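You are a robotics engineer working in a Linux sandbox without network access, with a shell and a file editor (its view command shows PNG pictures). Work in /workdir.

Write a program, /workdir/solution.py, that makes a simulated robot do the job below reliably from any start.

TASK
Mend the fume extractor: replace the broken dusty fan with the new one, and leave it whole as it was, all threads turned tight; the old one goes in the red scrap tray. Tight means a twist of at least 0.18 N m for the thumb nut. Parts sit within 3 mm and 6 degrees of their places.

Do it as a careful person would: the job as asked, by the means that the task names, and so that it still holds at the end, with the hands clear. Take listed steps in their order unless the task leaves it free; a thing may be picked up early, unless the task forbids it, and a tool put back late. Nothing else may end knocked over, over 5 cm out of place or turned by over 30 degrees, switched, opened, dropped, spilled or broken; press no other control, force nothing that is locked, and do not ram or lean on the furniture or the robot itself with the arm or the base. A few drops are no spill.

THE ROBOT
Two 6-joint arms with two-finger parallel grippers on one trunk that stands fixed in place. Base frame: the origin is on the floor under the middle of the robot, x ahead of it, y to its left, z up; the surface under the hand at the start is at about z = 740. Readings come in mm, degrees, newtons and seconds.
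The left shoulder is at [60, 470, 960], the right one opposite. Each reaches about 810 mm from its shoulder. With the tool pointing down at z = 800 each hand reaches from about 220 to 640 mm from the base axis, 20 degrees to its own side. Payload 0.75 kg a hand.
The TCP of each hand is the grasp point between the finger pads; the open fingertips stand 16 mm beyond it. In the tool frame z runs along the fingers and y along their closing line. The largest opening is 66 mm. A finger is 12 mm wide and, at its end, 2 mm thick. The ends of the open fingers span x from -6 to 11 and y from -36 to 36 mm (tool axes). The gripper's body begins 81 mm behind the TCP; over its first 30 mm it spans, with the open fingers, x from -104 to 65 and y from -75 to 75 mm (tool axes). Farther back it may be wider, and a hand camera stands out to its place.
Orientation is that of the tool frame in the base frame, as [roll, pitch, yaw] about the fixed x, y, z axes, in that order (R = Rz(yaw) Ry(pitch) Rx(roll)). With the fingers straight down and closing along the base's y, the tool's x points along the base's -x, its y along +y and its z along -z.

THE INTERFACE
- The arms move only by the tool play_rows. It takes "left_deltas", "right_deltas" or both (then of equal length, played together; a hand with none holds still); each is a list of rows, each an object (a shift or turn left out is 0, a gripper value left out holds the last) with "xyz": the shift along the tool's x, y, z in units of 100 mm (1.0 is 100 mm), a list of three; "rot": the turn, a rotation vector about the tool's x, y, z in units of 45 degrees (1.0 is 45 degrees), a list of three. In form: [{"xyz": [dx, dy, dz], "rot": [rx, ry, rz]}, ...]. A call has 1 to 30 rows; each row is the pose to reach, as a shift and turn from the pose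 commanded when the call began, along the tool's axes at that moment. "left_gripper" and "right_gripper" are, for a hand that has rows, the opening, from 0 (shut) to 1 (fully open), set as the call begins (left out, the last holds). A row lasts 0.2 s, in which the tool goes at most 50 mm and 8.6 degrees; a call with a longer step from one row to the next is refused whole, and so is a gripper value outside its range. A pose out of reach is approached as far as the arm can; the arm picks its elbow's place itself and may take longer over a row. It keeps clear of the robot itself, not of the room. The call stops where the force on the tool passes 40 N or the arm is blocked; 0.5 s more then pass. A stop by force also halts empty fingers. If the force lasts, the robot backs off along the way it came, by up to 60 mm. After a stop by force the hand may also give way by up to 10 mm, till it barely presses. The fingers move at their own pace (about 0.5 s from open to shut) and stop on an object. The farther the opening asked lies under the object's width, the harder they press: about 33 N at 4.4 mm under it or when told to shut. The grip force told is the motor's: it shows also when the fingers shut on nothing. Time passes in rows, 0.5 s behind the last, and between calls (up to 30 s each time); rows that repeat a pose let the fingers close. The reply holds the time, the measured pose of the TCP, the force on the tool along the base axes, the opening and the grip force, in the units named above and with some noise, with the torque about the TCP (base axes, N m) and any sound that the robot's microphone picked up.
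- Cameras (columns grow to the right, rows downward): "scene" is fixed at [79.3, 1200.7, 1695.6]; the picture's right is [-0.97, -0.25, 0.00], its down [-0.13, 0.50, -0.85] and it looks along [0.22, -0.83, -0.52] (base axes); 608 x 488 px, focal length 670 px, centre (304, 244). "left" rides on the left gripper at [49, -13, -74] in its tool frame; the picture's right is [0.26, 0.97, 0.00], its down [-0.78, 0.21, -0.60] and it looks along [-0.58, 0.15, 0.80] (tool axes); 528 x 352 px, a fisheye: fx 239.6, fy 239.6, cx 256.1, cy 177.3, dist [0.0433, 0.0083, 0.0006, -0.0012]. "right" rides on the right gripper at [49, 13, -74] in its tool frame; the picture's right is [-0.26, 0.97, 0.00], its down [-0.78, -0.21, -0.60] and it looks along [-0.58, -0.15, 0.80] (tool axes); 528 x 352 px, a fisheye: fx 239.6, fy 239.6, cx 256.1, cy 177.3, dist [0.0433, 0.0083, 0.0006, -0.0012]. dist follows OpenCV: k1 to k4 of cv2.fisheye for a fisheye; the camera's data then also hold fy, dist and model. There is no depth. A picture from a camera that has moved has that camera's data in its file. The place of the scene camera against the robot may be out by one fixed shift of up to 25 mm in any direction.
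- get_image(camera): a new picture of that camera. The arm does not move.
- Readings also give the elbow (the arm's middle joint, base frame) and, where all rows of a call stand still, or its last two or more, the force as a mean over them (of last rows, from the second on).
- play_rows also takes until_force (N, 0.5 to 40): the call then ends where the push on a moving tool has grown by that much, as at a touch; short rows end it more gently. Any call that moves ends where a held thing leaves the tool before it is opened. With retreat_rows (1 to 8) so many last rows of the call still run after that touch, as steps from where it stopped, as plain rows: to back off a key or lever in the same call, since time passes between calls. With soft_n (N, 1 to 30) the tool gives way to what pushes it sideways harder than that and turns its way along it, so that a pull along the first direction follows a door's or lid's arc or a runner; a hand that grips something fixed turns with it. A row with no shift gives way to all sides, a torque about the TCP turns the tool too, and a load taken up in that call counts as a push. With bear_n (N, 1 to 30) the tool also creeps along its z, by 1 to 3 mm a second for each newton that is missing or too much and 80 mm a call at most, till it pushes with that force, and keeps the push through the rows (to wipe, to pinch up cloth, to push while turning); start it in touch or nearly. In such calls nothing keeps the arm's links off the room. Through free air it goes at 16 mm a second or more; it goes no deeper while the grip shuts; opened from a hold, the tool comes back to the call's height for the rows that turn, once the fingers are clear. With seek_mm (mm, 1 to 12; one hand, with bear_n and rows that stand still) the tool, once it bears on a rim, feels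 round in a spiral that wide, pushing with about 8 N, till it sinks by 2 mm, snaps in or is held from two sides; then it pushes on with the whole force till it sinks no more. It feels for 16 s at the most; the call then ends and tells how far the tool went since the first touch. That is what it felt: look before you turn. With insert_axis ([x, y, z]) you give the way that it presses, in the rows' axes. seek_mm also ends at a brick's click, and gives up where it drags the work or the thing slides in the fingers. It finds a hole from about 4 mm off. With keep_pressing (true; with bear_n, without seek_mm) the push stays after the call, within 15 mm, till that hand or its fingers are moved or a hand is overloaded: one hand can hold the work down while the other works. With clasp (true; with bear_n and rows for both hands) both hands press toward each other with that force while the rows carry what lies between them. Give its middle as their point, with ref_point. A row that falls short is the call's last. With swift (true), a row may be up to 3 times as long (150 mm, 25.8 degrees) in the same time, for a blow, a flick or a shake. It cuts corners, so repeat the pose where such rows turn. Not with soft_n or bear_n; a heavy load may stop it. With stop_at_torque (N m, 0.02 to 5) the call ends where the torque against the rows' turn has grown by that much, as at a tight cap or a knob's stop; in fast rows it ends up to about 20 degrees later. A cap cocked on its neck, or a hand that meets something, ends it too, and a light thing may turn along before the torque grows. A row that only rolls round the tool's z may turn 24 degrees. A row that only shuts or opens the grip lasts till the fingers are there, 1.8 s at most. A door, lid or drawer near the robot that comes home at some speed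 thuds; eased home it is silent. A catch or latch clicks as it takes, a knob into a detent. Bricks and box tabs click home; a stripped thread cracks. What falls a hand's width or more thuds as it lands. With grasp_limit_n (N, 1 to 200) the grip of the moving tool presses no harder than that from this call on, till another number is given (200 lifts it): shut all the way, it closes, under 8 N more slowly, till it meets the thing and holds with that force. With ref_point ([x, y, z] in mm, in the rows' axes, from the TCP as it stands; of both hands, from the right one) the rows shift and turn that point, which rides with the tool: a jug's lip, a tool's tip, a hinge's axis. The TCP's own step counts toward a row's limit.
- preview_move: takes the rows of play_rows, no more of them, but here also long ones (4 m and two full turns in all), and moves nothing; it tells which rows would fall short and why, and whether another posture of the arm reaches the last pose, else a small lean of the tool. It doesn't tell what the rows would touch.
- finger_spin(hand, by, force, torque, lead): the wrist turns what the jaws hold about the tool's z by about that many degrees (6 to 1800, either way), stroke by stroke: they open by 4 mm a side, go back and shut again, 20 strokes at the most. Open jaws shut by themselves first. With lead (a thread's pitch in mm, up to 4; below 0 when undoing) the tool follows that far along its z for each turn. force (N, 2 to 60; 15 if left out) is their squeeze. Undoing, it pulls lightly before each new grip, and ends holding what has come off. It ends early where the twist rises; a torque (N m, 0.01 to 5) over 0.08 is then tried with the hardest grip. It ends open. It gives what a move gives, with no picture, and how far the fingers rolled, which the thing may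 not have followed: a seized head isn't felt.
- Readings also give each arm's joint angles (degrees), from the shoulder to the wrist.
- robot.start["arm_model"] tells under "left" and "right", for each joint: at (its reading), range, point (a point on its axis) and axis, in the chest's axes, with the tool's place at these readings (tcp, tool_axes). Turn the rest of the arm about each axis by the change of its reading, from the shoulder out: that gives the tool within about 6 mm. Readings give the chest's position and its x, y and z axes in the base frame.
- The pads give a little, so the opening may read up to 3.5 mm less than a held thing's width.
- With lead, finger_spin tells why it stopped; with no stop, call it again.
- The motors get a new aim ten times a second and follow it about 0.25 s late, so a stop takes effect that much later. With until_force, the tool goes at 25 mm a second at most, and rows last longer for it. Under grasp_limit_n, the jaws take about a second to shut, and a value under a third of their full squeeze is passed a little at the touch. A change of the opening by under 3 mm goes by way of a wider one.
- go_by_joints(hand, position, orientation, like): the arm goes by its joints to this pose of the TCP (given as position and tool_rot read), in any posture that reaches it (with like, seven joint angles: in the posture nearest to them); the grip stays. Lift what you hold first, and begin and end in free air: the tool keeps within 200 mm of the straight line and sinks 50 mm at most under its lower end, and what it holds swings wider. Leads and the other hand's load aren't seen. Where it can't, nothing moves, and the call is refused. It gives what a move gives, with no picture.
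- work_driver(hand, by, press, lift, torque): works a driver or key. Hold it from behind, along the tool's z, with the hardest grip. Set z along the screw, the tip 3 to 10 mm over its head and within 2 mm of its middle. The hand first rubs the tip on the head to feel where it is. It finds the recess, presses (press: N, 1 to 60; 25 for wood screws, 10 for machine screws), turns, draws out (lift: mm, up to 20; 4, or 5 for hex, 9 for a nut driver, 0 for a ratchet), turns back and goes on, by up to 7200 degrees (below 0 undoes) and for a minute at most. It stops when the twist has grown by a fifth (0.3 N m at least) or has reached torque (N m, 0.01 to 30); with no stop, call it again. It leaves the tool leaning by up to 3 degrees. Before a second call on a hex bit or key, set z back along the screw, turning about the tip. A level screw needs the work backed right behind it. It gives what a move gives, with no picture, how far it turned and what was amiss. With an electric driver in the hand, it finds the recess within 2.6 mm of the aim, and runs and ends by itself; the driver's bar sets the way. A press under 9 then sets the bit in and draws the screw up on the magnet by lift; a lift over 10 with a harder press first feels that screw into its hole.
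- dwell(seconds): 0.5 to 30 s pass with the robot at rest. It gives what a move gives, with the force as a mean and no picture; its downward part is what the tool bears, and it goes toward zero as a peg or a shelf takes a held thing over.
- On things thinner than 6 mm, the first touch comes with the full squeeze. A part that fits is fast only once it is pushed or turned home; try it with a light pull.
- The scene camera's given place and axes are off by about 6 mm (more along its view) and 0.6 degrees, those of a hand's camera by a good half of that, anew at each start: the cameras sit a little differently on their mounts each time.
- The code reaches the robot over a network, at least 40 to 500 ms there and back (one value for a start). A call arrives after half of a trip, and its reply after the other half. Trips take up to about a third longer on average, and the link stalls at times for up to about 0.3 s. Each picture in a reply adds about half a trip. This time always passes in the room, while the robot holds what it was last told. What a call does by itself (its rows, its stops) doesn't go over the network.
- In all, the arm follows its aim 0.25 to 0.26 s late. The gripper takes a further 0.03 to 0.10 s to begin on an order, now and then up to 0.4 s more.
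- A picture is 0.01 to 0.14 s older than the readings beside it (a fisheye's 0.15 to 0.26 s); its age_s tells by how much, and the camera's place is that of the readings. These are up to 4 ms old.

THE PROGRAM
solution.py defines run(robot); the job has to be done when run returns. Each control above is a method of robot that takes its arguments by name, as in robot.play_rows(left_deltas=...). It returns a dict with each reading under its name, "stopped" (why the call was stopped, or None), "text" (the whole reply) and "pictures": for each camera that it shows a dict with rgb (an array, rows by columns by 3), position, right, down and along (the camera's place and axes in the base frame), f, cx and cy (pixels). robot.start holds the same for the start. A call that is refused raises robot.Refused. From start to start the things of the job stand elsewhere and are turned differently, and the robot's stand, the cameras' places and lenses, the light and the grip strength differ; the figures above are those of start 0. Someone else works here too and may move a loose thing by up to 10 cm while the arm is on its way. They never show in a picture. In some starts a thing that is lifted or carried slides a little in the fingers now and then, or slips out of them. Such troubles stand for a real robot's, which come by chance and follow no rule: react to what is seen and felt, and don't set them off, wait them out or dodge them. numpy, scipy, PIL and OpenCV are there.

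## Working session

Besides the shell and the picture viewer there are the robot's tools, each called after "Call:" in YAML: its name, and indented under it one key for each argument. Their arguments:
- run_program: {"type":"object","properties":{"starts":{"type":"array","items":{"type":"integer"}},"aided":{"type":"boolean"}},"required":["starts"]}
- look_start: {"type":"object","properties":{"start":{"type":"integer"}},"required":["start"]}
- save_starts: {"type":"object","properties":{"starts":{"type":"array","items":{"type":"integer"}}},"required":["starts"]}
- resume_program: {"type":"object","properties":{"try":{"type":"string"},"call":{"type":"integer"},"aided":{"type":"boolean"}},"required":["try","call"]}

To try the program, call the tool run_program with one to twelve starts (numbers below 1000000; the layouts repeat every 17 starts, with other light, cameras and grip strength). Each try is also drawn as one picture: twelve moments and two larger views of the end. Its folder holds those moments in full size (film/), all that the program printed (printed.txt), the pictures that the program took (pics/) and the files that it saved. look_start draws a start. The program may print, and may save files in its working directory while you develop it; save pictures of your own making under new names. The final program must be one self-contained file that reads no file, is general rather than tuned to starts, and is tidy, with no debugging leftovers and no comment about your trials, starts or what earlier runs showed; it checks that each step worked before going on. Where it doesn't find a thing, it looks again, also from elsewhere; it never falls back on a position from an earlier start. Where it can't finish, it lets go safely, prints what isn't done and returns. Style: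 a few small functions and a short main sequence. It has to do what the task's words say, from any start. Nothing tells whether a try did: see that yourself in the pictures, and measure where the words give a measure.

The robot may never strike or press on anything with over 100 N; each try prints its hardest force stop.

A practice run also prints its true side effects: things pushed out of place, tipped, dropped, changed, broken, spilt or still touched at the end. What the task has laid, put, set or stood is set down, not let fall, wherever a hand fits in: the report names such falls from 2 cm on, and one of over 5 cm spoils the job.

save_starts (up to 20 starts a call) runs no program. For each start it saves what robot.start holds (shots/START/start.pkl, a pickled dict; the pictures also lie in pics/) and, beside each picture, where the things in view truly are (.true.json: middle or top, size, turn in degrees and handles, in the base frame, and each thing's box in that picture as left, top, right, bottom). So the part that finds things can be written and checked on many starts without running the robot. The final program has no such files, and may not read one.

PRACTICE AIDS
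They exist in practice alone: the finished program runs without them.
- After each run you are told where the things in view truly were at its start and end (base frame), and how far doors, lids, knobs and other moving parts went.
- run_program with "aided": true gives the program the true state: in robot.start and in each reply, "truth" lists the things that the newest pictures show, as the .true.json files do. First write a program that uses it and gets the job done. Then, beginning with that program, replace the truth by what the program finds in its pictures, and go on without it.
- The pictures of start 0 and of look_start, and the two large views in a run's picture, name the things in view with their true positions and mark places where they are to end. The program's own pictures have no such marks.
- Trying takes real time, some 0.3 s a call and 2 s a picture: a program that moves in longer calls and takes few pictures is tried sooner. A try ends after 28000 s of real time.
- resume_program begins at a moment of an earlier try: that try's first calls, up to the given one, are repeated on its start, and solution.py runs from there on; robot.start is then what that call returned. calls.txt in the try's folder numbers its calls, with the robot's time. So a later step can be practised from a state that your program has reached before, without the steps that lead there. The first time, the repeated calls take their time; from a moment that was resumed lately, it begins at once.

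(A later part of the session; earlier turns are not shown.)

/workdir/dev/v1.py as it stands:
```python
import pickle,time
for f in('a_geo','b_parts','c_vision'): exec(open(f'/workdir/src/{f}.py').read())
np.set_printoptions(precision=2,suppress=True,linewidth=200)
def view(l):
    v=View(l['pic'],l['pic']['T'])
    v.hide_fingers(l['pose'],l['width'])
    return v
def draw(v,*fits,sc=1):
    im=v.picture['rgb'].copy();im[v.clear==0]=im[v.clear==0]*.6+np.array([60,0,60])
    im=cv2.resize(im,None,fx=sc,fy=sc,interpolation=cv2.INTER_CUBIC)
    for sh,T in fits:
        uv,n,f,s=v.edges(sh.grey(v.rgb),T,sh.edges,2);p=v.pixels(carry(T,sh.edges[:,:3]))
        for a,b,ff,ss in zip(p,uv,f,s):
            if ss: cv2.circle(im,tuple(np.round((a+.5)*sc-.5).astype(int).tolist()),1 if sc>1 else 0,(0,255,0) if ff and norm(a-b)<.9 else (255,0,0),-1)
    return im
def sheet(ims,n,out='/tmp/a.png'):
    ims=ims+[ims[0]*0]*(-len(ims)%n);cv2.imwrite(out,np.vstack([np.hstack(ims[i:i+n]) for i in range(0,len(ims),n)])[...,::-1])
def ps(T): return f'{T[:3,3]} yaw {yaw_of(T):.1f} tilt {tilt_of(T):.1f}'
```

```bash
cd /workdir; head -c 25000 src/e_job.py
```

```text
@dataclass(eq=False)
class Thing:
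    name: str
    shape: Shape
    seat: np.ndarray = None     # its place in the extractor
    fitted: bool = False        # whether it is there
    pose: np.ndarray = None     # where it was last seen
    spot: np.ndarray = None     # a free place for it on the table
    grasp: np.ndarray = None    # the tool's pose in its frame, while it is held
    undone: float = 0.0         # of a nut: how many turns it is from tight


class Bench:
    """The arms and what is known of the things on the table."""

    def __init__(self, robot):
        self.right, self.left = Arm(robot, "right"), Arm(robot, "left")
        self.table, self.failures = TABLE, (Trouble, robot.Refused)
        self.housing, self.tray = Thing("extractor", SHUT_HOUSING), Thing("scrap tray", TRAY)
        self.grille, self.filter = Thing("grille", GRILLE, flat(), True), Thing("filter", FILTER, FILTER_SEAT, True)
        self.old_fan, self.new_fan = Thing("old fan", FAN, FAN_SEAT, True), Thing("new fan", NEW_FAN, FAN_SEAT)
        self.drawn = np.zeros(3)    # how far the extractor has been slid from its place
        self.nuts = [Thing("thumb nut", NUT, stud, True) for stud in STUDS]


# Getting about

def mirrored(arm, x, y, z):
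    """An upright pose of the right hand, kept off the wall, or its like for the left one."""
    return flat(x, max(y, arm.wall + 110) if arm.hand == "right" else -y, z) @ DOWN


def safe_pose(bench, T, thing=None):
    """The tool's pose, raised till the fingers and what they hold pass over the extractor."""
    lowest = T[2, 3] - (thing.shape.hold + thing.shape.depth if thing else 18)
    return up(T, max(0, bench.table + SHUT_HOUSING.depth + STUD_HEIGHT + 10 - lowest))


def travel(bench, arm, T, within=3):
    """Goes up, across and down to the pose."""
    if apart(arm.pose, T) > 25 or abs(arm.roll_for(T) - arm.roll_for(arm.pose)) > 30:
        for stop in (safe_pose(bench, arm.pose, arm.load), safe_pose(bench, T, arm.load)):
            arm.go(stop, 5, 10 if apart(stop, arm.pose) < 5 else 30)
    arm.go(T, within, 12)


def viewpoint(arm, place, height, swing=0):
    """An upright pose over the place, or as near to that as the arm gets."""
    T = flat(*place[:3, 3] + [0, 0, height], arm.bearing(place))
    poses = (T @ flat(-back, yaw=swing) @ DOWN for back in range(10, 500, 10))
    return next((pose for pose in poses if arm.reaches(pose)), mirrored(arm, *LOOKOUTS[0]))


def stow(bench, arm):
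    arm.go(safe_pose(bench, arm.pose), 5, 10)
    arm.jump(mirrored(arm, 280, -450, 1050))


# Seeing

LOOKOUTS = [(270, -260, 1050), (440, -240, 1050), (440, -470, 1050), (260, -500, 1050), (350, -660, 1050),
            (360, -70, 1050), (240, -20, 1050)]


def look_from(bench, arm, T):
    travel(bench, arm, safe_pose(bench, T), 6)
    return arm.look()


def twins(bench, thing):
    """The poses of the other things that look like this one."""
    return [bench.housing.pose @ other.seat if other.fitted else other.pose for other in (bench.old_fan, bench.new_fan, *bench.nuts)
            if other is not thing and other.shape.size == thing.shape.size]


def sightings(bench, view, thing, places, swing=180, spread=np.inf):
    """The poses at which the view shows the thing, the clearest first, around the places (pose, radius)."""
    spread = np.minimum(spread, thing.shape.spread)
    matches = [match for place in places for match in view.matches(thing.shape, *place, swing, spread)]
    note("  see", thing.name, *[f"{T[:3, 3]} {yaw_of(T):.0f} {tilt_of(T):.0f} {q:.2f};" for T, q in sorted(matches, key=lambda m: -m[1])[:2]])  # DEV
    return [pose for pose, quality in sorted(matches, key=lambda match: -match[1])
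            if quality > .45 and all(norm((pose - twin)[:3, 3]) > 20 for twin in twins(bench, thing))]


def adopt(thing, poses):
    """Takes the first of the poses for the thing's. Tells whether there was one."""
    if poses:
        thing.pose = level(poses[0]) if tilt_of(poses[0]) < 4 else poses[0]
    return bool(poses)


def sight(bench, arm, thing, radius=15):
    """Looks for the thing near its last place, from where the hand is. Tells whether it was there."""
    view = arm.look()
    if arm.load:
        (w, h), depth = np.array(arm.load.shape.size) / 2, arm.load.shape.depth
        view.hide(carry(arm.pose @ inv(arm.load.grasp), [(x, y, z) for x in (-w, w) for y in (-h, h) for z in (0, -depth)]))
    return adopt(thing, sightings(bench, view, thing, [(thing.pose, radius)], radius * .8, (8, 8, 3, 2, 2, 5)))


def search(bench, arm, thing):
    """Looks for the thing around its last place and then over the whole table, and checks each find from close by."""
    last, housing = thing.pose, bench.housing.pose
    lookouts, aloft = [mirrored(arm, *place) for place in LOOKOUTS], []
    if last is not None:
        lookouts = [viewpoint(arm, flat(*last[:2, 3], bench.table), 250), *sorted(lookouts, key=lambda T: apart(T, last))]
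        if thing.seat is not None and apart(last, housing) < 200:
            aloft = [(flat(*housing[:2, 3], z, yaw_of(last)), 80)
                     for z in ((housing @ thing.seat)[2, 3], housing[2, 3] + thing.shape.depth)]
    for lookout in lookouts:
        below = flat(*(lookout @ flat(-70))[:2, 3], bench.table + thing.shape.depth, 0 if last is None else yaw_of(last))
        for pose in sightings(bench, look_from(bench, arm, lookout), thing, [(below, 330), *aloft])[:1]:
            if adopt(thing, sightings(bench, look_from(bench, arm, viewpoint(arm, pose, 110)), thing, [(pose, 50)])):
                return
    raise Trouble(f"the {thing.name} was not found")


def locate(bench, arm, thing):
    """Measures the thing's pose from just above it, after a search if it isn't where it was."""
    if thing.fitted:
        locate(bench, arm, bench.housing)
        thing.pose = bench.housing.pose @ up(thing.seat, thing.undone * THREAD_PITCH)
        return
    if thing in bench.nuts:
        return set_upright(bench, arm, thing)
    for _ in range(3):
        if thing.pose is not None:
            travel(bench, arm, safe_pose(bench, viewpoint(arm, thing.pose, 60)))
            if sight(bench, arm, thing):
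                return
        search(bench, arm, thing)
    raise Trouble(f"the {thing.name} was not seen clearly")


def calibrate(bench, arm, thing):
    """Finds the joints' offsets from several views of one level thing."""
    height, seen = thing.pose[2, 3], []

    def misfit(x):
        errors = [inv(flat(*x[6:])) @ arm.chain(q + x[:6])[0] @ in_tool for q, in_tool in seen]
        drift = (arm.chain(seen[0][0] + x[:6])[0] - arm.chain(seen[0][0])[0])[:3, 3]
        return np.r_[.1 * x[:6], .3 * (x[8] - height), .2 * drift,
                     np.ravel([np.r_[2 * E[:3, 3], 5 * np.degrees(rotvec(E[:3, :3]))] for E in errors])]

    for back, aside, rise, swing in ((20, 0, 130, 0), (50, -35, 85, -35), (0, 35, 85, 35), (10, 0, 65, 80), (0, 0, 65, -80)):
        place = flat(*thing.pose[:2, 3], height, arm.bearing(thing.pose)) @ flat(-back, aside)
        view = look_from(bench, arm, viewpoint(arm, place, rise, swing))
        for pose in sightings(bench, view, thing, [(level(thing.pose), 50)], 15)[:1]:
            seen.append((arm.q, inv(arm.pose) @ pose))
            result = least_squares(misfit, np.r_[arm.offsets, pose[:3, 3], yaw_of(pose)], loss="soft_l1", f_scale=2, max_nfev=15)
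            arm.offsets, thing.pose = result.x[:6], flat(*result.x[6:])
            note("calibrate", result.x, result.cost, abs(result.fun[10:]).max())  # DEV
    if len(seen) < 4 or abs(result.fun[10:]).max() > 8:
        raise Trouble(f"the {thing.name} did not stay in view")


def scan_room(bench, arm, lookouts):
    room = room_map([look_from(bench, arm, mirrored(arm, *place)) for place in lookouts], bench.table)
    for nut in bench.nuts:
        if nut.pose is not None:
            room = np.minimum(room, distances(nut.pose) - 35)
    return room * (GRID[..., 1] > arm.wall)


def best_place(bench, thing, room, cost):
    """The cheapest place with room for the thing and for the hand."""
    need = max(thing.shape.radius, 45)
    cost = np.where(room > need, cost + 4 * np.maximum(0, need + 30 - room), np.inf)
    if cost.min() == np.inf:
        raise Trouble(f"there is no room for the {thing.name}")
    return flat(*peak(-cost), bench.table + thing.shape.depth)


def parking_place(bench, arm, thing):
    """A place on the arm's own side for the thing, that leaves room for the larger parts still to come."""
    room, out, off = scan_room(bench, arm, LOOKOUTS[:5]), distances(arm.shoulder), distances(bench.housing.pose)
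    fine = (out > 215) & (out < 520) & (off > 195) & (GRID[..., 1] > arm.wall + 115)
    cost = np.where(fine, off + .5 * out + 3 * np.maximum(0, GRID[..., 1] + 220), np.inf)
    for part in (bench.grille, bench.filter):
        if part.fitted and part.shape.radius > thing.shape.radius:
            room = np.minimum(room, distances(best_place(bench, part, room, cost)) - part.shape.radius - 15)
    return best_place(bench, thing, room, cost)


# Handling

def hold_pose(shape, yaw, lean=0):
    return flat(0, 0, shape.hold - 10, yaw) @ pitch(-lean) @ flat(z=10) @ DOWN


def hits_housing(bench, T, part):
    """Whether the hand would meet the extractor or its studs at this pose, when it holds a part there."""
    T = inv(bench.housing.pose) @ T
    if apart(part, bench.housing.pose) < 75:
        x, _, z = carry(inv(T), [(*stud[:2, 3], STUD_HEIGHT) for stud in STUDS]).T
        return np.any((abs(x) < 26) & (z < -15) | (z < -58))
    x, y, z = carry(T, HAND).T
    return np.any((abs(x) < 78) & (abs(y) < 68) & (z < 4 + STUD_HEIGHT * (abs(y) < 40)))


def plan(bench, arm, thing, goals):
    """The least leaning grasp that serves to take the thing and to put it at one of the goals, and that goal."""
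    def cost(place, grasp):
        T = place @ grasp
        fine = tilt_of(T) < 41 and all(arm.reaches(pose, stretch) for pose in (T, safe_pose(bench, T, thing)))
        return arm.roll_for(T) ** 2 if fine and not hits_housing(bench, T, place) else np.inf

    for stretch, lean in product((597, 606), range(0, 41, 8)):
        grasps = [hold_pose(thing.shape, yaw, side) for yaw in range(0, 360, thing.shape.grip_step) for side in {lean, -lean}]
        options = [(start + cost(goal, G), G, goal) for G in grasps if (start := cost(thing.pose, G)) < np.inf for goal in goals]
        total, grasp, goal = min(options, key=lambda option: option[0], default=(np.inf, None, None))
        if total < np.inf:
            note("plan", thing.name, stretch, lean, "roll", arm.roll_for(thing.pose @ grasp), arm.roll_for(goal @ grasp), goal)  # DEV
            return grasp, goal
    raise Trouble(f"the {thing.name} is out of reach")


def close_on(arm, thing, T):
    """Goes down to the pose and shuts the fingers, and checks that the thing is between them."""
    arm.go(T, 1.2, 7)
    note("  grip at", (arm.pose - T)[:3, 3], arm.command - arm.q)  # DEV
    if arm.miss(T) > 3:
        raise Trouble(f"the hand did not get to the {thing.name}")
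    arm.grip(0)
    if abs(arm.opening - thing.shape.handle) > 3.5:
        raise Trouble(f"the fingers missed the {thing.name}")
    thing.grasp = inv(thing.pose) @ arm.pose


def take(bench, arm, thing, goals):
    """Picks the thing up. Returns the goal that it was grasped for."""
    arm.grip(thing.shape.handle + 16)
    for _ in range(4):
        expected, (grasp, goal) = thing.pose, plan(bench, arm, thing, goals)
        travel(bench, arm, up(thing.pose @ grasp, 35))
        if not sight(bench, arm, thing):
            break
        if apart(thing.pose, expected) < 12:
            close_on(arm, thing, thing.pose @ grasp)
            arm.load, thing.fitted = thing, False
            arm.move(safe_pose(bench, up(arm.pose, 10), thing), 6)
            return goal
    raise Trouble(f"the {thing.name} is not where it was")


def feel_load(arm):
    """Measures how the held thing sits in the fingers now."""
    thing, view, best = arm.load, arm.look(), (None, 0)
    for shift, angle in ((s, a) for s in (0, 4, 8) for a in (0, -8, 8, -18, 18)):
        guess = arm.pose @ flat(z=10 + shift) @ pitch(angle) @ flat(z=-10) @ inv(thing.grasp)
        best = max(best, view.fit(thing.shape, guess, (4, 4, 2, 6, 6, 6)), key=lambda match: match[1])
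        if best[1] > .55:
            break
    if best[1] > .35:
        thing.grasp = inv(best[0]) @ arm.pose
    thing.pose = arm.pose @ inv(thing.grasp)
    note("  held", inv(DOWN) @ inv(thing.grasp), best[1])  # DEV


def lower(bench, arm, seat, entry=4, slack=6):
    """Lowers the load onto its seat, which it meets from entry mm above on. It may rest up to slack mm high."""
    thing = arm.load
    for attempt in range(8):
        aim = seat @ flat(yaw=137 * attempt) @ flat(min(2, .5 * attempt)) @ flat(yaw=-137 * attempt)
        travel(bench, arm, up(aim, entry + 12) @ thing.grasp)
        feel_load(arm)
        arm.go(up(aim, entry + 4) @ thing.grasp, slack / 3, 8)
        for height in np.linspace(entry, -3, int(entry / 8) + 2)[1:]:
            arm.move(up(aim, height) @ thing.grasp, 3, False)
            if arm.stopped or (inv(seat) @ arm.pose @ inv(thing.grasp))[2, 3] > max(height, 0) + 4:
                break
        feel_load(arm)
        note("lowered", thing.name, inv(seat) @ thing.pose)  # DEV
        if (inv(seat) @ thing.pose)[2, 3] < slack and tilt_of(thing.pose) < 4 + slack:
            return
        arm.move(up(arm.pose, entry + 12 - (inv(seat) @ thing.pose)[2, 3]), 5)
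    raise Trouble(f"the {thing.name} did not go into its place")


def let_go(arm):
    arm.grip(arm.load.shape.handle + 16)
    arm.move(up(arm.pose, 35), 8)


def recheck(bench, arm, base):
    """On the way with a load, looks past it at the base that it is meant for. Tells whether two looks show it moved."""
    first, height = base.pose, safe_pose(bench, up(arm.pose, -300), arm.load)[2, 3]
    heading = np.degrees(np.arctan2(*(first - arm.pose)[1::-1, 3])) if apart(arm.pose, first) > 100 else arm.bearing(first)
    for rise in (10, 60, 110):
        known = base.pose
        spot = flat(*known[:2, 3], height + rise, heading) @ flat(-arm.load.shape.radius - 90)
        poses = [spot @ flat(yaw=side) @ DOWN for side in (90, -90)]
        travel(bench, arm, min(poses, key=lambda T: abs(arm.roll_for(T))), 6)
        if (sight(bench, arm, base) or sight(bench, arm, base, 120)) and apart(base.pose, known) < 14:
            if apart(base.pose, first) > 14:
                return True
            break
    base.pose = first
    return False


def park(bench, arm, thing):
    """Moves the thing to its spot on the table, and checks it there."""
    lower(bench, arm, take(bench, arm, thing, [thing.spot @ flat(yaw=yaw) for yaw in range(0, 360, 30)]))
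    let_go(arm)
    if not sight(bench, arm, thing):
        raise Trouble(f"the {thing.name} is not where it was put")


def put_in(bench, arm, thing, base, seats, entry, slack):
    """Moves the thing to one of the seats in the base, and checks it there."""
    seat = inv(base.pose) @ take(bench, arm, thing, [base.pose @ seat for seat in seats])
    if recheck(bench, arm, base) and thing.spot is not None:
        raise Trouble(f"the {base.name} was moved")
    lower(bench, arm, base.pose @ seat, entry, slack)
    let_go(arm)
    seen = sight(bench, arm, thing)
    error = inv(base.pose @ seat) @ thing.pose
    note("placed", thing.name, error)  # DEV
    if not seen or norm(error[:3, 3]) > 2 * slack or tilt_of(error) > 4 + slack:
        raise Trouble(f"the {thing.name} does not sit in its place")


def free_hand(bench, arm):
    """Sets down what the hand holds, on its spot if it can, and draws back."""
    thing, down = arm.load, False
    if thing and thing.spot is not None:
        with suppress(Trouble):
            lower(bench, arm, flat(*thing.spot[:2, 3], bench.table + thing.shape.depth, yaw_of(arm.pose @ inv(thing.grasp))))
            down = True
    if arm.load and not down:
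        arm.move(up(arm.pose, bench.table - arm.pose[2, 3]), 5, False, until_force=12)
    arm.grip(thing.shape.handle + 16 if thing else max(arm.opening, FAN.handle + 16))
    arm.go(safe_pose(bench, arm.pose), 5, 10)


def slide(bench, arm, shift):
    """Slides the shut extractor over the table by the grille's knob."""
    housing = bench.housing
    goal = flat(*shift) @ housing.pose
    for _ in range(4):
        if apart(housing.pose, goal) < 8:
            return
        start, grasp = housing.pose, plan(bench, arm, housing, [goal])[0]
        arm.grip(GRILLE.handle + 16)
        travel(bench, arm, up(start @ grasp, 25))
        if sight(bench, arm, housing):
            close_on(arm, housing, housing.pose @ grasp)
            arm.move(up(goal, 2) @ housing.grasp, 5, False)
            arm.sink()
            housing.pose = level(arm.pose @ inv(housing.grasp))
            bench.drawn += (housing.pose - start)[:3, 3] * [1, 1, 0]
            free_hand(bench, arm)
        locate(bench, arm, housing)
    raise Trouble("the extractor does not slide")


def draw_near(bench, arm):
    """Slides the extractor toward the arm if an upright hand cannot get well to both of its nuts."""
    def stretch(T):
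        return max(apart(T @ stud, arm.shoulder) for stud in STUDS)

    def crowding(T):
        return sum(max(0, GRILLE.radius + other.shape.radius - apart(T, other.pose))
                   for other in (bench.tray, bench.new_fan, *bench.nuts) if other.pose is not None and not other.fitted)

    locate(bench, arm, bench.housing)
    pose = bench.housing.pose
    if stretch(pose) > 570:
        shifts = [flat(x, y) for x in range(-200, 50, 5) for y in range(-200, 50, 5) if stretch(flat(x, y) @ pose) < 545]
        if not shifts:
            raise Trouble("the extractor is out of reach")
        slide(bench, arm, min(shifts, key=lambda S: norm(S[:2, 3]) + 3 * crowding(S @ pose))[:3, 3])


def put_back(bench, arm):
    locate(bench, arm, bench.housing)
    slide(bench, arm, -bench.drawn)


# A loose thumb nut

def on_extractor(bench, places):
    x, y = np.moveaxis((places - bench.housing.pose[:2, 3]) @ bench.housing.pose[:2, :2], -1, 0)
    return (abs(x) < 74) & (abs(y) < 62)


def brass_map(bench, views, nut):
    """How clearly two of the views show brass at each place of the table or the grille, but for the other nut."""
    maps = [[view.brass(floor + 8) for view in views] for floor in (bench.table, bench.housing.pose[2, 3])]
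    low, high = np.sort(maps, axis=1)[:, -2]
    return np.where(on_extractor(bench, GRID), high, low) * (distances(*twins(bench, nut)) > 18)


def best_rest(views, place, floors):
    """The way of lying, the pose and the score with which a nut near the place fits the views best."""
    guesses = [(shape, flat(*place, floor + shape.depth, yaw)) for shape in NUT_RESTS for floor in floors
               for yaw in range(0, 360, 10 if shape.tilt % 180 else 360)]
    scores = np.array([[view.likeness(*guess) for view in views] for guess in guesses])
    weights = np.maximum(scores.max((0, 2, 3)) - .8, 1e-3)     # A view may be hidden or dazzled.
    scores = np.average(scores, 1, weights)
    k, i, j = np.unravel_index(scores.argmax(), scores.shape)
    note("  lies", weights, *[f"{r.tilt}: {max(s.max() for s, g in zip(scores, guesses) if g[0] is r):.3f};" for r in NUT_RESTS], flat(i - 10, j - 10) @ guesses[k][1])  # DEV
    return guesses[k][0], flat(i - 10, j - 10) @ guesses[k][1], scores.max()


def examine(bench, arm, nut, place):
    """Looks at the place from three sides. Tells whether the nut is there, and notes how it lies."""
    arm.grip(66)
    for _ in range(2):
        T = flat(*place, bench.table, arm.bearing(flat(*place)))
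        views = [look_from(bench, arm, viewpoint(arm, T @ flat(yaw=swing) @ flat(-60), 0, swing)) for swing in (-110, 0, 110)]
        brass = brass_map(bench, views, nut) * (distances(T) < 150)
        note("examine", T, brass.max(), peak(brass))  # DEV
        if brass.max() < 10:
            return False
        place = GRID[(distances(flat(*peak(brass))) < 20) & (brass > brass.max() / 2)].mean(0)
        if apart(T, flat(*place)) < 30:
            top = bench.housing.pose[2, 3]
            floors = [top, top + THREAD_TURNS * THREAD_PITCH] if on_extractor(bench, place) else [bench.table]
            shape, pose, score = best_rest(views, place, floors)
            truths("nut")  # DEV
            if score > .85:
                nut.shape, nut.pose = shape, pose
                return True
    return False


def find_nut(bench, arm, nut):
    """Looks for the nut near its last place and then over the whole table."""
    if examine(bench, arm, nut, nut.pose[:2, 3]):
        return
    locate(bench, arm, bench.housing)
    views = [look_from(bench, arm, mirrored(arm, *place)) for place in LOOKOUTS]
    by_bare_table = cv2.dilate(room_map(views, bench.table), np.ones((25, 25))) > 0
    brass = brass_map(bench, views, nut) * (by_bare_table | on_extractor(bench, GRID))
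    for _ in range(3):
        if brass.max() > 10 and examine(bench, arm, nut, peak(brass)):
            return
        brass *= distances(flat(*peak(brass))) > 40
    raise Trouble("a thumb nut was not found")


def find_bay(bench, arm):
    """A place on the table that faces a side to which the hand can lean far over."""
    room, out = scan_room(bench, arm, LOOKOUTS[:5]), distances(arm.shoulder)
    middle = peak(room * (out > 300) * (out < 500))
    bays = [flat(*middle, bench.table, arm.bearing(flat(*middle)) + side) @ flat(-75) for side in (-80, -60, -40, 40, 60, 80)]
    bays = [bay for bay in bays if arm.reaches(up(bay, 120) @ hold_pose(NUT, 0, -40)) and arm.reaches(bay @ hold_pose(NUT, 180, 40))]
    if not bays:
        raise Trouble("there is no room to stand a thumb nut up")
    return max(bays, key=lambda bay: room[distances(bay) < 4].mean())


def set_upright(bench, arm, nut):
    """Finds the nut and stands it up: the hand takes it leaning one way and sets it down leaning the other."""
    find_nut(bench, arm, nut)
    bay = find_bay(bench, arm) if nut.shape.tilt else None
    for _ in range(8):
        if not nut.shape.tilt:
            return
        if nut.shape.tilt == 180:
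            nut.pose = flat(*nut.pose[:3, 3], yaw_of(bay))
        ready = apart(nut.pose, bay) < 25 and abs(wrap(yaw_of(nut.pose) - yaw_of(bay))) < 15
        goal = bay @ flat(yaw=180) @ tipped(-min(80, nut.shape.tilt)) if ready else bay
        goal = up(goal, bench.table - carry(goal, np.vstack(nut.shape.bodies))[:, 2].min())
        note("upright", nut.shape.tilt, ready, bay)  # DEV
        take(bench, arm, nut, [goal])
        travel(bench, arm, up(goal, 10) @ nut.grasp, 2)
        arm.move(up(goal, -1) @ nut.grasp, 3, False)
        tell(arm, "  set")  # DEV
        nut.pose = goal
        let_go(arm)
        find_nut(bench, arm, nut)
    raise Trouble("a thumb nut does not stand upright")


# The threads

SWEEP = 158     # the wrist's roll to either side


def nut_grasp(bench, arm, nut, roll):
    """The tool's pose on a nut that sits on its stud, with the wrist at this roll."""
    height = (bench.housing.pose @ nut.seat)[2, 3] + THREAD_PITCH * np.clip(nut.undone, 0, THREAD_TURNS)
    return flat(*nut.pose[:2, 3], height) @ hold_pose(NUT, arm.bearing(nut.pose) - roll)


def reach_nut(bench, arm, nut):
    draw_near(bench, arm)
    nut.pose = bench.housing.pose @ up(nut.seat, THREAD_PITCH * max(0, nut.undone))
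    arm.grip(NUT.handle + 16)
    travel(bench, arm, up(nut_grasp(bench, arm, nut, 0), 10))


def stroke(bench, arm, nut, start, angle, **options):
    """Takes the nut anew, with the wrist's roll at start, and turns it by the angle."""
    arm.grip(NUT.handle + 16)
    arm.go(up(nut_grasp(bench, arm, nut, arm.roll_for(arm.pose)), 10), 3, 8)
    arm.spin(start - arm.roll_for(arm.pose))
    if not sight(bench, arm, nut, 8):
        raise Trouble("a thumb nut is not where it was")
    close_on(arm, nut, nut_grasp(bench, arm, nut, start))
    if angle > 0:
        arm.sink()
    arm.spin(angle, **options)
    nut.undone -= (arm.roll_for(arm.pose) - start) / 360
    note("stroke", nut.undone, arm.twist, arm.stopped, arm.pose[:3, 3], arm.command - arm.q)  # DEV


def nut_height(bench, nut):
    return (nut.pose - bench.housing.pose @ nut.seat)[2, 3]


def unscrew(bench, arm, nut):
    """Turns the nut till it has risen off its thread."""
    reach_nut(bench, arm, nut)
    while nut.undone < THREAD_TURNS + 1 or nut_height(bench, nut) < THREAD_PITCH * THREAD_TURNS * .6:
        if nut.undone > 2 * THREAD_TURNS:
            raise Trouble("a thumb nut does not come off")
        stroke(bench, arm, nut, SWEEP, -2 * SWEEP)
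    nut.undone = THREAD_TURNS
    free_hand(bench, arm)


def firm_up(bench, arm, nut):
    """Turns the nut on in small steps. Tells whether it stood the twist, beyond the wrist's own friction."""
    arm.grip(NUT.handle + 16)
    arm.spin(6, 3)
    friction, twists = max(arm.
```

```bash
cd /workdir; tail -c +25001 src/e_job.py
```

```text
twist, 0), [0, 0]
    stroke(bench, arm, nut, -25, 2)
    for _ in range(12):
        arm.spin(4, 2)
        twists.append(arm.twist - friction)
        note("firm", friction, np.array(twists))  # DEV
        if min(twists[-2:]) > .33 or min(twists[-3:]) > .22:
            return True
    return False


def tighten(bench, arm, nut):
    """Turns the nut down till it sits on the grille and stands the twist."""
    reach_nut(bench, arm, nut)
    for _ in range(2 * THREAD_TURNS):
        stroke(bench, arm, nut, -SWEEP, 2 * SWEEP, rate=23 if nut.undone > 1.4 else 12, stop_at_torque=.25)
        if arm.stopped and firm_up(bench, arm, nut):
            note("tight", nut.undone, nut_height(bench, nut))  # DEV
            if nut_height(bench, nut) < 4 and nut.undone < 1.5:
                nut.undone = 0
                return free_hand(bench, arm)
            stroke(bench, arm, nut, SWEEP, -2 * SWEEP)
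    raise Trouble("a thumb nut does not come tight")


# The job

def survey(bench, arm):
    stow(bench, bench.left)
    arm.jump(mirrored(arm, *LOOKOUTS[0]))
    arm.wall = arm.look().table_end()
    note("wall", arm.wall)  # DEV
    search(bench, arm, bench.housing)
    bench.housing.pose[2, 3] = TABLE + SHUT_HOUSING.depth
    calibrate(bench, arm, bench.housing)
    bench.table = bench.housing.pose[2, 3] - SHUT_HOUSING.depth
    search(bench, arm, bench.new_fan)
    search(bench, arm, bench.tray)


def lift_out(bench, arm, thing):
    """Takes a part off the extractor and lays it on the table."""
    locate(bench, arm, thing)
    thing.spot = parking_place(bench, arm, thing)
    note("park", thing.name, thing.spot)  # DEV
    park(bench, arm, thing)
    if thing is bench.grille:
        bench.housing.shape = OPEN_HOUSING


def scrap(bench, arm, fan):
    """Brings the fan to the tray, by way of the table if neither hand reaches both the extractor and the tray."""
    tray, left = bench.tray, bench.left

    def stretch(arm):
        return max(apart(thing.pose, arm.shoulder) for thing in (fan, tray))

    stow(bench, left)
    locate(bench, arm, fan)
    if min(stretch(arm), stretch(left)) > (640 if apart(fan.pose, bench.housing.pose) < 75 else 690):
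        out = distances(arm.shoulder)
        onward = np.minimum(*(np.maximum(distances(a.shoulder), apart(tray.pose, a.shoulder)) for a in (arm, left)))
        cost = np.where((out > 215) & (out < 630), 3 * np.maximum(out + 30, onward), np.inf)
        fan.spot = best_place(bench, fan, scan_room(bench, arm, LOOKOUTS[:2] + LOOKOUTS[5:]), cost)
        note("relay", fan.spot)  # DEV
        park(bench, arm, fan)
    if stretch(arm) > max(610, stretch(left) + 20):
        stow(bench, arm)
        arm = left
        calibrate(bench, arm, fan)
    search(bench, arm, tray)
    put_in(bench, arm, fan, tray, [flat(z=-1, yaw=yaw) for yaw in range(0, 360, 90)], 4, 6)
    stow(bench, left)


def fit(bench, arm, thing):
    """Puts a part into its place in the extractor."""
    locate(bench, arm, thing)
    if thing.spot is None:
        thing.spot = thing.pose
    if thing is bench.grille and apart(thing.pose, bench.housing.pose) < 130:
        park(bench, arm, thing)     # It would hide the extractor.
    if thing in bench.nuts:
        draw_near(bench, arm)
    else:
        locate(bench, arm, bench.housing)
    seats = [up(thing.seat, thing.undone * THREAD_PITCH) @ flat(yaw=yaw) for yaw in range(0, 360, thing.shape.seat_step)]
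    put_in(bench, arm, thing, bench.housing, seats, thing.shape.entry, 2.2)
    thing.fitted = True
    if thing is bench.grille:
        bench.housing.shape = SHUT_HOUSING


def persist(bench, step, *things):
    """Runs a step; after trouble, frees the hands and runs it anew."""
    for attempt in range(6):
        try:
            for arm in (bench.right, bench.left) if attempt else ():
                arm.reset()
                free_hand(bench, arm)
            return step(bench, bench.right, *things)
        except bench.failures as trouble:
            note("TROUBLE", trouble)  # DEV
            last = trouble
    raise last


def give_up(bench):
    """Lowers what a hand still holds till it touches, and lets go."""
    for arm in bench.left, bench.right:
        with suppress(*bench.failures):
            free_hand(bench, arm)


def run(robot):
    bench = Bench(robot)
    steps = [(survey,)]
    steps += [(step, nut) for nut in bench.nuts for step in (unscrew, lift_out)]
    steps += [(lift_out, bench.grille), (lift_out, bench.filter), (scrap, bench.old_fan)]
    steps += [(fit, bench.new_fan), (fit, bench.filter), (fit, bench.grille)]
    steps += [(step, nut) for nut in bench.nuts for step in (fit, tighten)]
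    steps += [(put_back,), (stow,)]
    try:
        while steps:
            note("STEP", steps[0][0].__name__, *(t.name for t in steps[0][1:]))  # DEV
            persist(bench, *steps[0])
            steps.pop(0)
        print("The extractor is mended.")
    except bench.failures as trouble:
        give_up(bench)
        left = (" ".join([step.__name__.replace("_", " "), *(thing.name for thing in things)]) for step, *things in steps)
        print(f"Stopped: {trouble}. Not done: {', '.join(left)}.")
```

```bash
cd /workdir; for s in 9 16 3 6; do echo "=== $s"; awk '/lowered/{p=1} p' runs/024_start$s/log.txt | cut -c1-220 | head -90; done
```

```text
=== 9
[160] lowered thumb nut [-1.27 -0.47 -0.2 ] yaw 0.3 tilt 1.6
[164]   see thumb nut [ 448.45 -403.23  754.7 ] -121 0 0.90; [ 448.45 -403.23  754.71] -121 0 0.90;
[181] plan thumb nut 597 0 roll -4.70 -1.16 [ 331.61 -471.83  754.67] yaw -134.2 tilt 0.0
[185]   see thumb nut [ 448.56 -403.3   754.12] -120 0 0.90; [ 448.56 -403.31  754.15] -120 0 0.90;
[188]   grip at [-0.09  0.32 -0.4 ] [-0.25 -1.56  0.17  0.25 -0.15 -0.19]
[194]   held [ 0.06 -0.15 -5.34] yaw -135.2 tilt 0.4 1.00
[198]   held [-0.04 -0.22 -4.87] yaw -135.2 tilt 2.0 0.91
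[198] lowered thumb nut [-0.37  0.04 -0.28] yaw 0.1 tilt 1.6
[202]   see thumb nut [ 332.29 -471.2   753.71] -126 0 0.97; [ 332.34 -471.17  753.63] -132 0 0.93;
[203] plan thumb nut 597 40 roll -128.77 51.00 [ 332.85 -476.23  752.82] yaw 105.8 tilt 80.0
[209]   see thumb nut [ 331.95 -473.14  754.94] -74 1 0.76; [ 331.97 -473.2   754.99] -74 1 0.76;
[210]   grip at [ 0.47 -0.27 -0.01] [-0.15 -0.07 -0.62  0.15  0.05 -0.07]
[216] DROP 112.01
[229] examine [ 333.28 -476.12  739.67] yaw -1.3 tilt 0.0 41.749474 [ 328. -448.]
[239] examine [ 326.21 -446.76  739.67] yaw 5.0 tilt 0.0 44.893787 [ 328. -444.]
[239]   lies [0.16 0.17 0.15] 0.0: 0.957; 43: 0.909; 90: 0.854; 180: 0.941; [ 325.86 -445.57  754.67] yaw 0.0 tilt 0.0
[239]    T thumb nut [375.0, 0.0, 829.0] -75.00 0 [822.0, 837.0]
[239]    T thumb nut [324.0, -445.0, 747.0] 52.00 0 [740.0, 755.0]
[255] plan thumb nut 597 0 roll -9.75 -1.71 [ 461.36 -565.24  754.67] yaw -26.6 tilt 0.0
[259]   see thumb nut [ 325.7  -445.58  755.15] -5 1 0.97; [ 325.69 -445.59  755.17] -5 1 0.97;
[260]   grip at [0.18 0.82 0.11] [ 0.03  0.03  0.28 -0.24 -0.21  0.7 ]
[266]   held [-0.2  -0.03 -6.13] yaw -15.0 tilt 0.8 1.00
[270]   held [-0.21 -0.15 -6.33] yaw -15.0 tilt 1.6 0.97
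[270] lowered thumb nut [-0.12  0.71 -0.68] yaw -0.0 tilt 1.6
[274]   see thumb nut [ 461.73 -564.49  754.16] -28 1 0.93; [ 461.73 -564.49  754.16] -28 1 0.93;
[275] plan thumb nut 597 40 roll -35.62 144.34 [ 465.18 -562.73  752.82] yaw -146.6 tilt 80.0
[280]   see thumb nut [ 461.12 -564.7   752.25] 37 1 0.88; [ 462.18 -564.51  756.94] 33 0 0.78;
[282]   grip at [-0.53  0.5  -1.11] [-0.29 -0.68  0.48  0.02 -0.1   0.24]
[288] DROP 76.82
[301] examine [ 464.95 -562.3   739.67] yaw -12.8 tilt 0.0 44.331516 [ 480. -548.]
[301]   lies [0.21 0.2  0.14] 0.0: 0.902; 43: 0.871; 90: 0.817; 180: 0.982; [ 480.13 -544.52  748.97] yaw 0.0 tilt 0.0
[301]    T thumb nut [375.0, 0.0, 829.0] -75.00 0 [822.0, 837.0]
[301]    T thumb nut [478.0, -543.0, 747.0] 97.00 180 [740.0, 755.0]
[316] upright 180 False [ 329.02 -342.02  739.67] yaw -68.9 tilt 0.0
[317] plan thumb nut 597 0 roll -16.14 19.36 [ 329.02 -342.02  748.97] yaw -68.9 tilt 0.0
[321]   see thumb nut [ 479.3  -543.71  748.96] -63 0 0.97; [ 479.33 -543.71  748.96] -71 0 0.93;
[322]   grip at [-0.42  0.6  -0.49] [-0.03 -0.28  0.18 -0.02 -0.23 -0.24]
[327]   set t 578.30 [ 329.09 -341.87  757.42] F [0.3, 0.5, 12.2] M [-0.15, 0.16, 0.02] w 24.80 lag [ 0.09  0.13  0.11 -0.34 -0.33  0.64]
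[340] examine [ 329.02 -342.02  739.67] yaw 25.4 tilt 0.0 61.422874 [ 332. -344.]
[340]   lies [0.22 0.22 0.23] 0.0: 0.959; 43: 0.913; 90: 0.853; 180: 1.025; [ 330.22 -341.19  748.97] yaw 0.0 tilt 0.0
[340] upright 180 True [ 329.02 -342.02  739.67] yaw -68.9 tilt 0.0
[341] plan thumb nut 597 40 roll -110.57 68.64 [ 330.66 -346.29  753.56] yaw 111.1 tilt 80.0
[345]   see thumb nut [ 329.55 -342.9   748.97] -66 0 0.66; [ 330.78 -347.69  748.96] -56 1 0.23;
[351]   go 5 1.20 [1.19 0.42 1.37] 1.26
[351]   grip at [1.19 0.42 1.37] [ 0.31  0.57  0.38 -1.25 -0.61 -0.74]
[352]   >> play_rows ['stops so far: 1, the hardest at 40 N', 'stopped in row 1 (right hand): the force on the tool passed its limit at 40 N (the readings are from after the stop); the commanded pose is now the measured 
[353]   >> go_by_joints ['stops so far: 1, the hardest at 40 N']
[354]   >> play_rows ['stops so far: 1, the hardest at 40 N']
[355]   >> play_rows ['stops so far: 1, the hardest at 40 N']
[356]   >> play_rows ['stops so far: 1, the hardest at 40 N']
[357]   >> play_rows ['stops so far: 1, the hardest at 40 N']
[358]   >> play_rows ['stops so far: 1, the hardest at 40 N']
[358]   set t 637.80 [ 334.56 -352.55  760.52] F [-4.0, 0.0, 4.8] M [0.06, 0.08, 0.06] w 25.50 lag [-0.05  0.05 -0.62  0.25 -0.17  0.13]
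[359]   >> play_rows ['stops so far: 1, the hardest at 40 N']
[360]   >> play_rows ['stops so far: 1, the hardest at 40 N']
[361]   >> play_rows ['stops so far: 1, the hardest at 40 N']
[362]   >> play_rows ['stops so far: 1, the hardest at 40 N']
[363]   >> play_rows ['stops so far: 1, the hardest at 40 N']
[364]   >> dwell ['stops so far: 1, the hardest at 40 N']
[366]   >> play_rows ['stops so far: 1, the hardest at 40 N']
[367]   >> dwell ['stops so far: 1, the hardest at 40 N']
[369]   >> play_rows ['stops so far: 1, the hardest at 40 N']
[370]   >> dwell ['stops so far: 1, the hardest at 40 N']
[371] examine [ 330.66 -346.29  739.67] yaw 24.6 tilt 0.0 54.23145 [ 332. -344.]
[371]   lies [0.21 0.16 0.18] 0.0: 0.884; 43: 0.918; 90: 0.984; 180: 0.867; [ 330.4  -342.32  756.79] yaw 110.0 tilt 0.0
[371]    T thumb nut [375.0, 0.0, 829.0] -75.00 0 [822.0, 837.0]
[371]    T thumb nut [329.0, -345.0, 752.0] -157.00 90 [736.0, 769.0]
[371] upright 90 False [ 329.02 -342.02  739.67] yaw -68.9 tilt 0.0
[372]   >> play_rows ['stops so far: 1, the hardest at 40 N']
[372] plan thumb nut 597 0 roll -84.72 94.36 [ 329.02 -342.02  756.79] yaw -68.9 tilt 0.0
[373]   >> play_rows ['stops so far: 1, the hardest at 40 N']
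[374]   >> play_rows ['stops so far: 1, the hardest at 40 N']
[375]   >> dwell ['stops so far: 1, the hardest at 40 N']
[376]   see thumb nut [ 329.96 -342.4   756.78] 114 0 0.91; [ 329.96 -342.4   756.78] 114 0 0.91;
[377]   >> play_rows ['stops so far: 1, the hardest at 40 N']
[378]   >> play_rows ['stops so far: 1, the hardest at 40 N']
[378]   grip at [0.05 0.7  0.04] [-0.1  -0.15  0.54 -0.24 -0.63  0.2 ]
[379]   >> play_rows ['stops so far: 1, the hardest at 40 N']
[380]   >> play_rows ['stops so far: 1, the hardest at 40 N']
[381]   >> play_rows ['stops so far: 1, the hardest at 40 N']
[382]   >> play_rows ['stops so far: 1, the hardest at 40 N']
[383]   >> play_rows ['stops so far: 1, the hardest at 40 N']
[384]   >> play_rows ['stops so far: 1, the hardest at 40 N']
[384]   set t 691.60 [ 330.1  -341.16  762.04] F [-3.6, -1.9, 5.7] M [-0.03, 0.13, -0.03] w 24.80 lag [-0.03  0.17 -0.67 -0.28 -0.23  0.21]
[385]   >> play_rows ['stops so far: 1, the hardest at 40 N']
[386]   >> play_rows ['stops so far: 1, the hardest at 40 N']
[387]   >> play_rows ['stops so far: 1, the hardest at 40 N']
[388]   >> play_rows ['stops so far: 1, the hardest at 40 N']
[389]   >> play_rows ['stops so far: 1, the hardest at 40 N']
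[390]   >> dwell ['stops so far: 1, the hardest at 40 N']
=== 16
[148] lowered thumb nut [ 0.53 -0.04 -0.77] yaw 0.2 tilt 2.7
[152]   see thumb nut [ 480.13 -393.1   753.74] -61 0 0.81; [ 480.11 -393.13  753.73] -60 0 0.80;
[169] plan thumb nut 597 0 roll -4.12 -3.97 [ 269.02 -697.92  754.6 ] yaw -118.5 tilt 0.0
[173]   see thumb nut [ 480.39 -393.13  753.21] -62 0 0.80; [ 480.41 -393.13  753.14] -62 0 0.78;
[174]   grip at [-0.9   0.19 -0.82] [-0.09 -0.32  0.26  0.07 -0.39  0.25]
[180]   held [ 0.84 -0.24 -4.44] yaw -75.2 tilt 0.4 0.97
[184]   held [ 0.94 -0.08 -4.12] yaw -75.1 tilt 2.6 0.91
[184] lowered thumb nut [ 0.07  1.79 -0.46] yaw -0.1 tilt 2.6
[188]   see thumb nut [ 269.96 -698.37  755.72] -118 0 0.98; [ 269.98 -698.22  755.6 ] -118 0 0.95;
[189] plan thumb nut 597 40 roll 145.41 -34.56 [ 273.6  -697.8   752.76] yaw -178.5 tilt 80.0
[195]   see thumb nut [ 270.78 -699.04  754.  ] -2 1 0.98; [ 270.78 -699.04  754.  ] -2 1 0.98;
[197]   grip at [ 0.78 -0.49  0.57] [ 0.06  0.02  0.4   0.12  0.37 -0.35]
[203] DROP 115.27
[217] examine [ 276.64 -698.47  739.6 ] yaw -46.5 tilt 0.0 39.07165 [ 248. -684.]
[227] examine [ 249.42 -682.97  739.6 ] yaw -48.4 tilt 0.0 38.294495 [ 252. -684.]
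[227]   lies [0.21 0.21 0.19] 0.0: 1.003; 43: 0.966; 90: 0.904; 180: 0.987; [ 248.94 -682.42  754.6 ] yaw 0.0 tilt 0.0
[227]    T thumb nut [278.0, -224.0, 829.0] -48.00 0 [822.0, 837.0]
[227]    T thumb nut [247.0, -681.0, 747.0] 11.00 0 [740.0, 755.0]
[243] plan thumb nut 597 0 roll 11.62 -16.22 [ 435.11 -709.67  754.6 ] yaw 43.6 tilt 0.0
[247]   see thumb nut [ 249.17 -681.66  755.82] -1 0 1.00; [ 249.18 -681.65  755.77] -2 0 0.98;
[248]   grip at [-0.16 -0.52 -0.72] [ 0.02 -0.41  0.34  0.11 -0.1  -0.01]
[252]   >> play_rows ['stopped in row 9 (right hand): the held thing left the tool; the commanded pose is now the measured one']
[253] TROUBLE the thumb nut slipped out of the fingers
[256] cpu 24.85
=== 3
[165] lowered thumb nut [-0.95  6.24 -2.17] yaw 0.4 tilt 2.3
[169]   see thumb nut [ 282.46 -475.29  752.58] -89 0 0.97; [ 282.46 -475.29  752.58] -89 0 0.97;
[187] plan thumb nut 597 0 roll -2.82 -1.32 [ 426.7  -384.63  754.21] yaw -75.6 tilt 0.0
[191]   see thumb nut [ 282.57 -475.25  752.68] -92 1 0.98; [ 282.57 -475.25  752.68] -91 1 0.98;
[192]   grip at [-0.21 -0.32 -0.49] [-0.29 -0.3   0.24  0.94 -0.08 -1.04]
[194]   >> play_rows ['stopped in row 10 (right hand): the held thing left the tool; the commanded pose is now the measured one']
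[195] TROUBLE the thumb nut slipped out of the fingers
[214] plan thumb nut 597 0 roll 0.47 -1.21 [ 430.39 -384.71  754.21] yaw -75.8 tilt 0.0
[218]   see thumb nut [ 275.58 -475.44  800.76] -91 1 0.24; [ 274.35 -467.84  800.83] -92 0 0.24;
[218] TROUBLE the thumb nut is not where it was
[221] cpu 34.16
=== 6
[148] lowered thumb nut [-1.19  2.58 -4.18] yaw -0.0 tilt 1.5
[152]   see thumb nut [ 466.11 -571.37  751.07] 34 0 0.92; [ 466.1  -571.36  751.11] 26 0 0.92;
[168] TROUBLE there is no room to stand a thumb nut up
[185] TROUBLE there is no room to stand a thumb nut up
[187] cpu 19.30
```

```bash
cd /workdir; awk '/lowered/{p=1} p' runs/024_start9/log.txt | grep -v 'stops so far: 1, the hardest at 40 N.\]$' | cut -c1-400 | tail -32; cat dev/calls.py; cat dev/pics.py; cat dev/sum.sh; cat dev/slips.py
```

```text
[340] examine [ 329.02 -342.02  739.67] yaw 25.4 tilt 0.0 61.422874 [ 332. -344.]
[340]   lies [0.22 0.22 0.23] 0.0: 0.959; 43: 0.913; 90: 0.853; 180: 1.025; [ 330.22 -341.19  748.97] yaw 0.0 tilt 0.0
[340] upright 180 True [ 329.02 -342.02  739.67] yaw -68.9 tilt 0.0
[341] plan thumb nut 597 40 roll -110.57 68.64 [ 330.66 -346.29  753.56] yaw 111.1 tilt 80.0
[345]   see thumb nut [ 329.55 -342.9   748.97] -66 0 0.66; [ 330.78 -347.69  748.96] -56 1 0.23;
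[351]   go 5 1.20 [1.19 0.42 1.37] 1.26
[351]   grip at [1.19 0.42 1.37] [ 0.31  0.57  0.38 -1.25 -0.61 -0.74]
[352]   >> play_rows ['stops so far: 1, the hardest at 40 N', 'stopped in row 1 (right hand): the force on the tool passed its limit at 40 N (the readings are from after the stop); the commanded pose is now the measured one']
[358]   set t 637.80 [ 334.56 -352.55  760.52] F [-4.0, 0.0, 4.8] M [0.06, 0.08, 0.06] w 25.50 lag [-0.05  0.05 -0.62  0.25 -0.17  0.13]
[371] examine [ 330.66 -346.29  739.67] yaw 24.6 tilt 0.0 54.23145 [ 332. -344.]
[371]   lies [0.21 0.16 0.18] 0.0: 0.884; 43: 0.918; 90: 0.984; 180: 0.867; [ 330.4  -342.32  756.79] yaw 110.0 tilt 0.0
[371]    T thumb nut [375.0, 0.0, 829.0] -75.00 0 [822.0, 837.0]
[371]    T thumb nut [329.0, -345.0, 752.0] -157.00 90 [736.0, 769.0]
[371] upright 90 False [ 329.02 -342.02  739.67] yaw -68.9 tilt 0.0
[372] plan thumb nut 597 0 roll -84.72 94.36 [ 329.02 -342.02  756.79] yaw -68.9 tilt 0.0
[376]   see thumb nut [ 329.96 -342.4   756.78] 114 0 0.91; [ 329.96 -342.4   756.78] 114 0 0.91;
[378]   grip at [0.05 0.7  0.04] [-0.1  -0.15  0.54 -0.24 -0.63  0.2 ]
[384]   set t 691.60 [ 330.1  -341.16  762.04] F [-3.6, -1.9, 5.7] M [-0.03, 0.13, -0.03] w 24.80 lag [-0.03  0.17 -0.67 -0.28 -0.23  0.21]
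[397] examine [ 329.02 -342.02  739.67] yaw 25.4 tilt 0.0 58.79524 [ 328. -344.]
[397]   lies [0.2  0.15 0.19] 0.0: 0.892; 43: 0.918; 90: 0.983; 180: 0.871; [ 330.78 -340.87  756.79] yaw -70.0 tilt 0.0
[397]    T thumb nut [375.0, 0.0, 829.0] -75.00 0 [822.0, 837.0]
[397]    T thumb nut [327.0, -340.0, 752.0] 20.00 90 [736.0, 769.0]
[397] upright 90 True [ 329.02 -342.02  739.67] yaw -68.9 tilt 0.0
[398] plan thumb nut 597 40 roll -109.59 69.17 [ 330.66 -346.29  751.76] yaw 111.1 tilt 80.0
[402]   see thumb nut [ 330.29 -343.92  756.78] -68 1 0.93; [ 330.29 -343.9   756.78] -68 1 0.92;
[403]   grip at [ 0.    0.56 -0.03] [-0.17 -0.13 -0.59  0.21 -0.14 -0.31]
[409]   set t 743.70 [ 331.05 -348.24  759.32] F [-5.1, -2.5, 11.2] M [-0.02, 0.02, 0.02] w 25.00 lag [ 0.14  0.25 -0.61  0.21 -0.22  0.05]
[422] examine [ 330.66 -346.29  739.67] yaw 24.6 tilt 0.0 59.067593 [ 332. -344.]
[422]   lies [0.23 0.23 0.24] 0.0: 1.034; 43: 0.989; 90: 0.923; 180: 1.011; [ 330.   -342.    754.67] yaw 0.0 tilt 0.0
[422]    T thumb nut [375.0, 0.0, 829.0] -75.00 0 [822.0, 837.0]
[422]    T thumb nut [328.0, -343.0, 747.0] 131.00 0 [740.0, 755.0]
[422] cpu 43.46
import pickle,sys,numpy as np
np.set_printoptions(precision=2,suppress=True,linewidth=220)
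import glob
d=glob.glob(f'/workdir/runs/{sys.argv[1]}*')[0]
st,C=pickle.load(open(d+'/calls.pkl','rb'));h=sys.argv[4] if len(sys.argv)>4 else 'right'
names=sys.argv[5].split(',') if len(sys.argv)>5 else ['housing']
for i in range(int(sys.argv[2]),min(len(C),int(sys.argv[3]))):
    n,r=C[i]
    if h+'_position' not in r: print(i+1,n);continue
    t=[(x['centre'],x['yaw']) for x in r.get('truth',[]) if any(k in x['name'] for k in names) and 'centre' in x] if n=='get_image' else ''
    print(i+1,n[:5],r['time_s'],r[h+'_position'],'q',r[h+'_joint angles'],'F',r[h+'_force'],'M',r[h+'_wrist_torque'],'w',r[h+'_gripper_width'],r.get('stopped') or '',t)
import sys,glob
exec(open('/workdir/dev/v1.py').read())
d=glob.glob(f'/workdir/runs/{sys.argv[1]}*')[0]
L={l['call']:l for l in pickle.load(open(d+'/log.pkl','rb'))}
ims=[]
crop=sys.argv[2]=='c'
for c in sys.argv[3:]:
    im=L[int(c)]['pic']['rgb'].copy()
    if crop: im=cv2.resize(im[100:260,190:380],None,fx=2,fy=2,interpolation=cv2.INTER_CUBIC)
    cv2.putText(im,c,(5,20),0,.6,(255,255,0),2);ims.append(im)
sheet(ims,4 if crop else 3)
#!/bin/bash
# troubles, stuck lowerings and plans of a run
for d in /workdir/runs/$1*; do echo "== $(basename $d) $(cat $d/printed.txt | head -c 100)"; awk '/STEP/{s=$0} /TROUBLE|relay|stopped in row/ && !/torque grew/ {print substr($0,1,130)} /plan/ && !/ 597 0 / {print substr($0,1,60)} /lowered/{split($0,a,"[][]"); split(a[4],b," "); if (b[3]>5) n++} /  go 5/{g++} END{print "   stuck",n+0,"unsettled",g+0}' $d/log.txt | head -${2:-14}; done
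import pickle,glob,re,sys,numpy as np
for d in sorted(glob.glob('/workdir/runs/*')):
    if int(d.split('/')[-1][:3])<int(sys.argv[1]): continue
    try: st,C=pickle.load(open(d+'/calls.pkl','rb'));L=open(d+'/log.txt').read()
    except: continue
    for m in re.finditer(r'\[(\d+)\] TROUBLE the (.*) slipped',L):
        c=int(m[1]);name={'thumb nut':'nut','grille':'grille','filter':'filter'}.get(m[2],'fan')
        step=re.findall(r'STEP (.*)',L[:m.start()])[-1]
        h='right' if C[c-1][1].get('right_gripper_width',66)<20 else 'left'
        g=int(re.findall(r'\[(\d+)\]   grip at',L[:m.start()])[-1])
        out=[]
        for n,r in C[c:c+60]:
            for t in r.get('truth',[]):
                if name in t['name'] and 'centre' in t and (e:=(t['centre'],t['tilt'])) not in out: out.append(e)
        print(d.split('/')[-1],c,step,'| grip',C[g-1][1][h+'_position'],'at',C[c-1][1][h+'_position'],'dt',round(C[c-1][1]['time_s']-C[g][1]['time_s'],1),out[:3])
```

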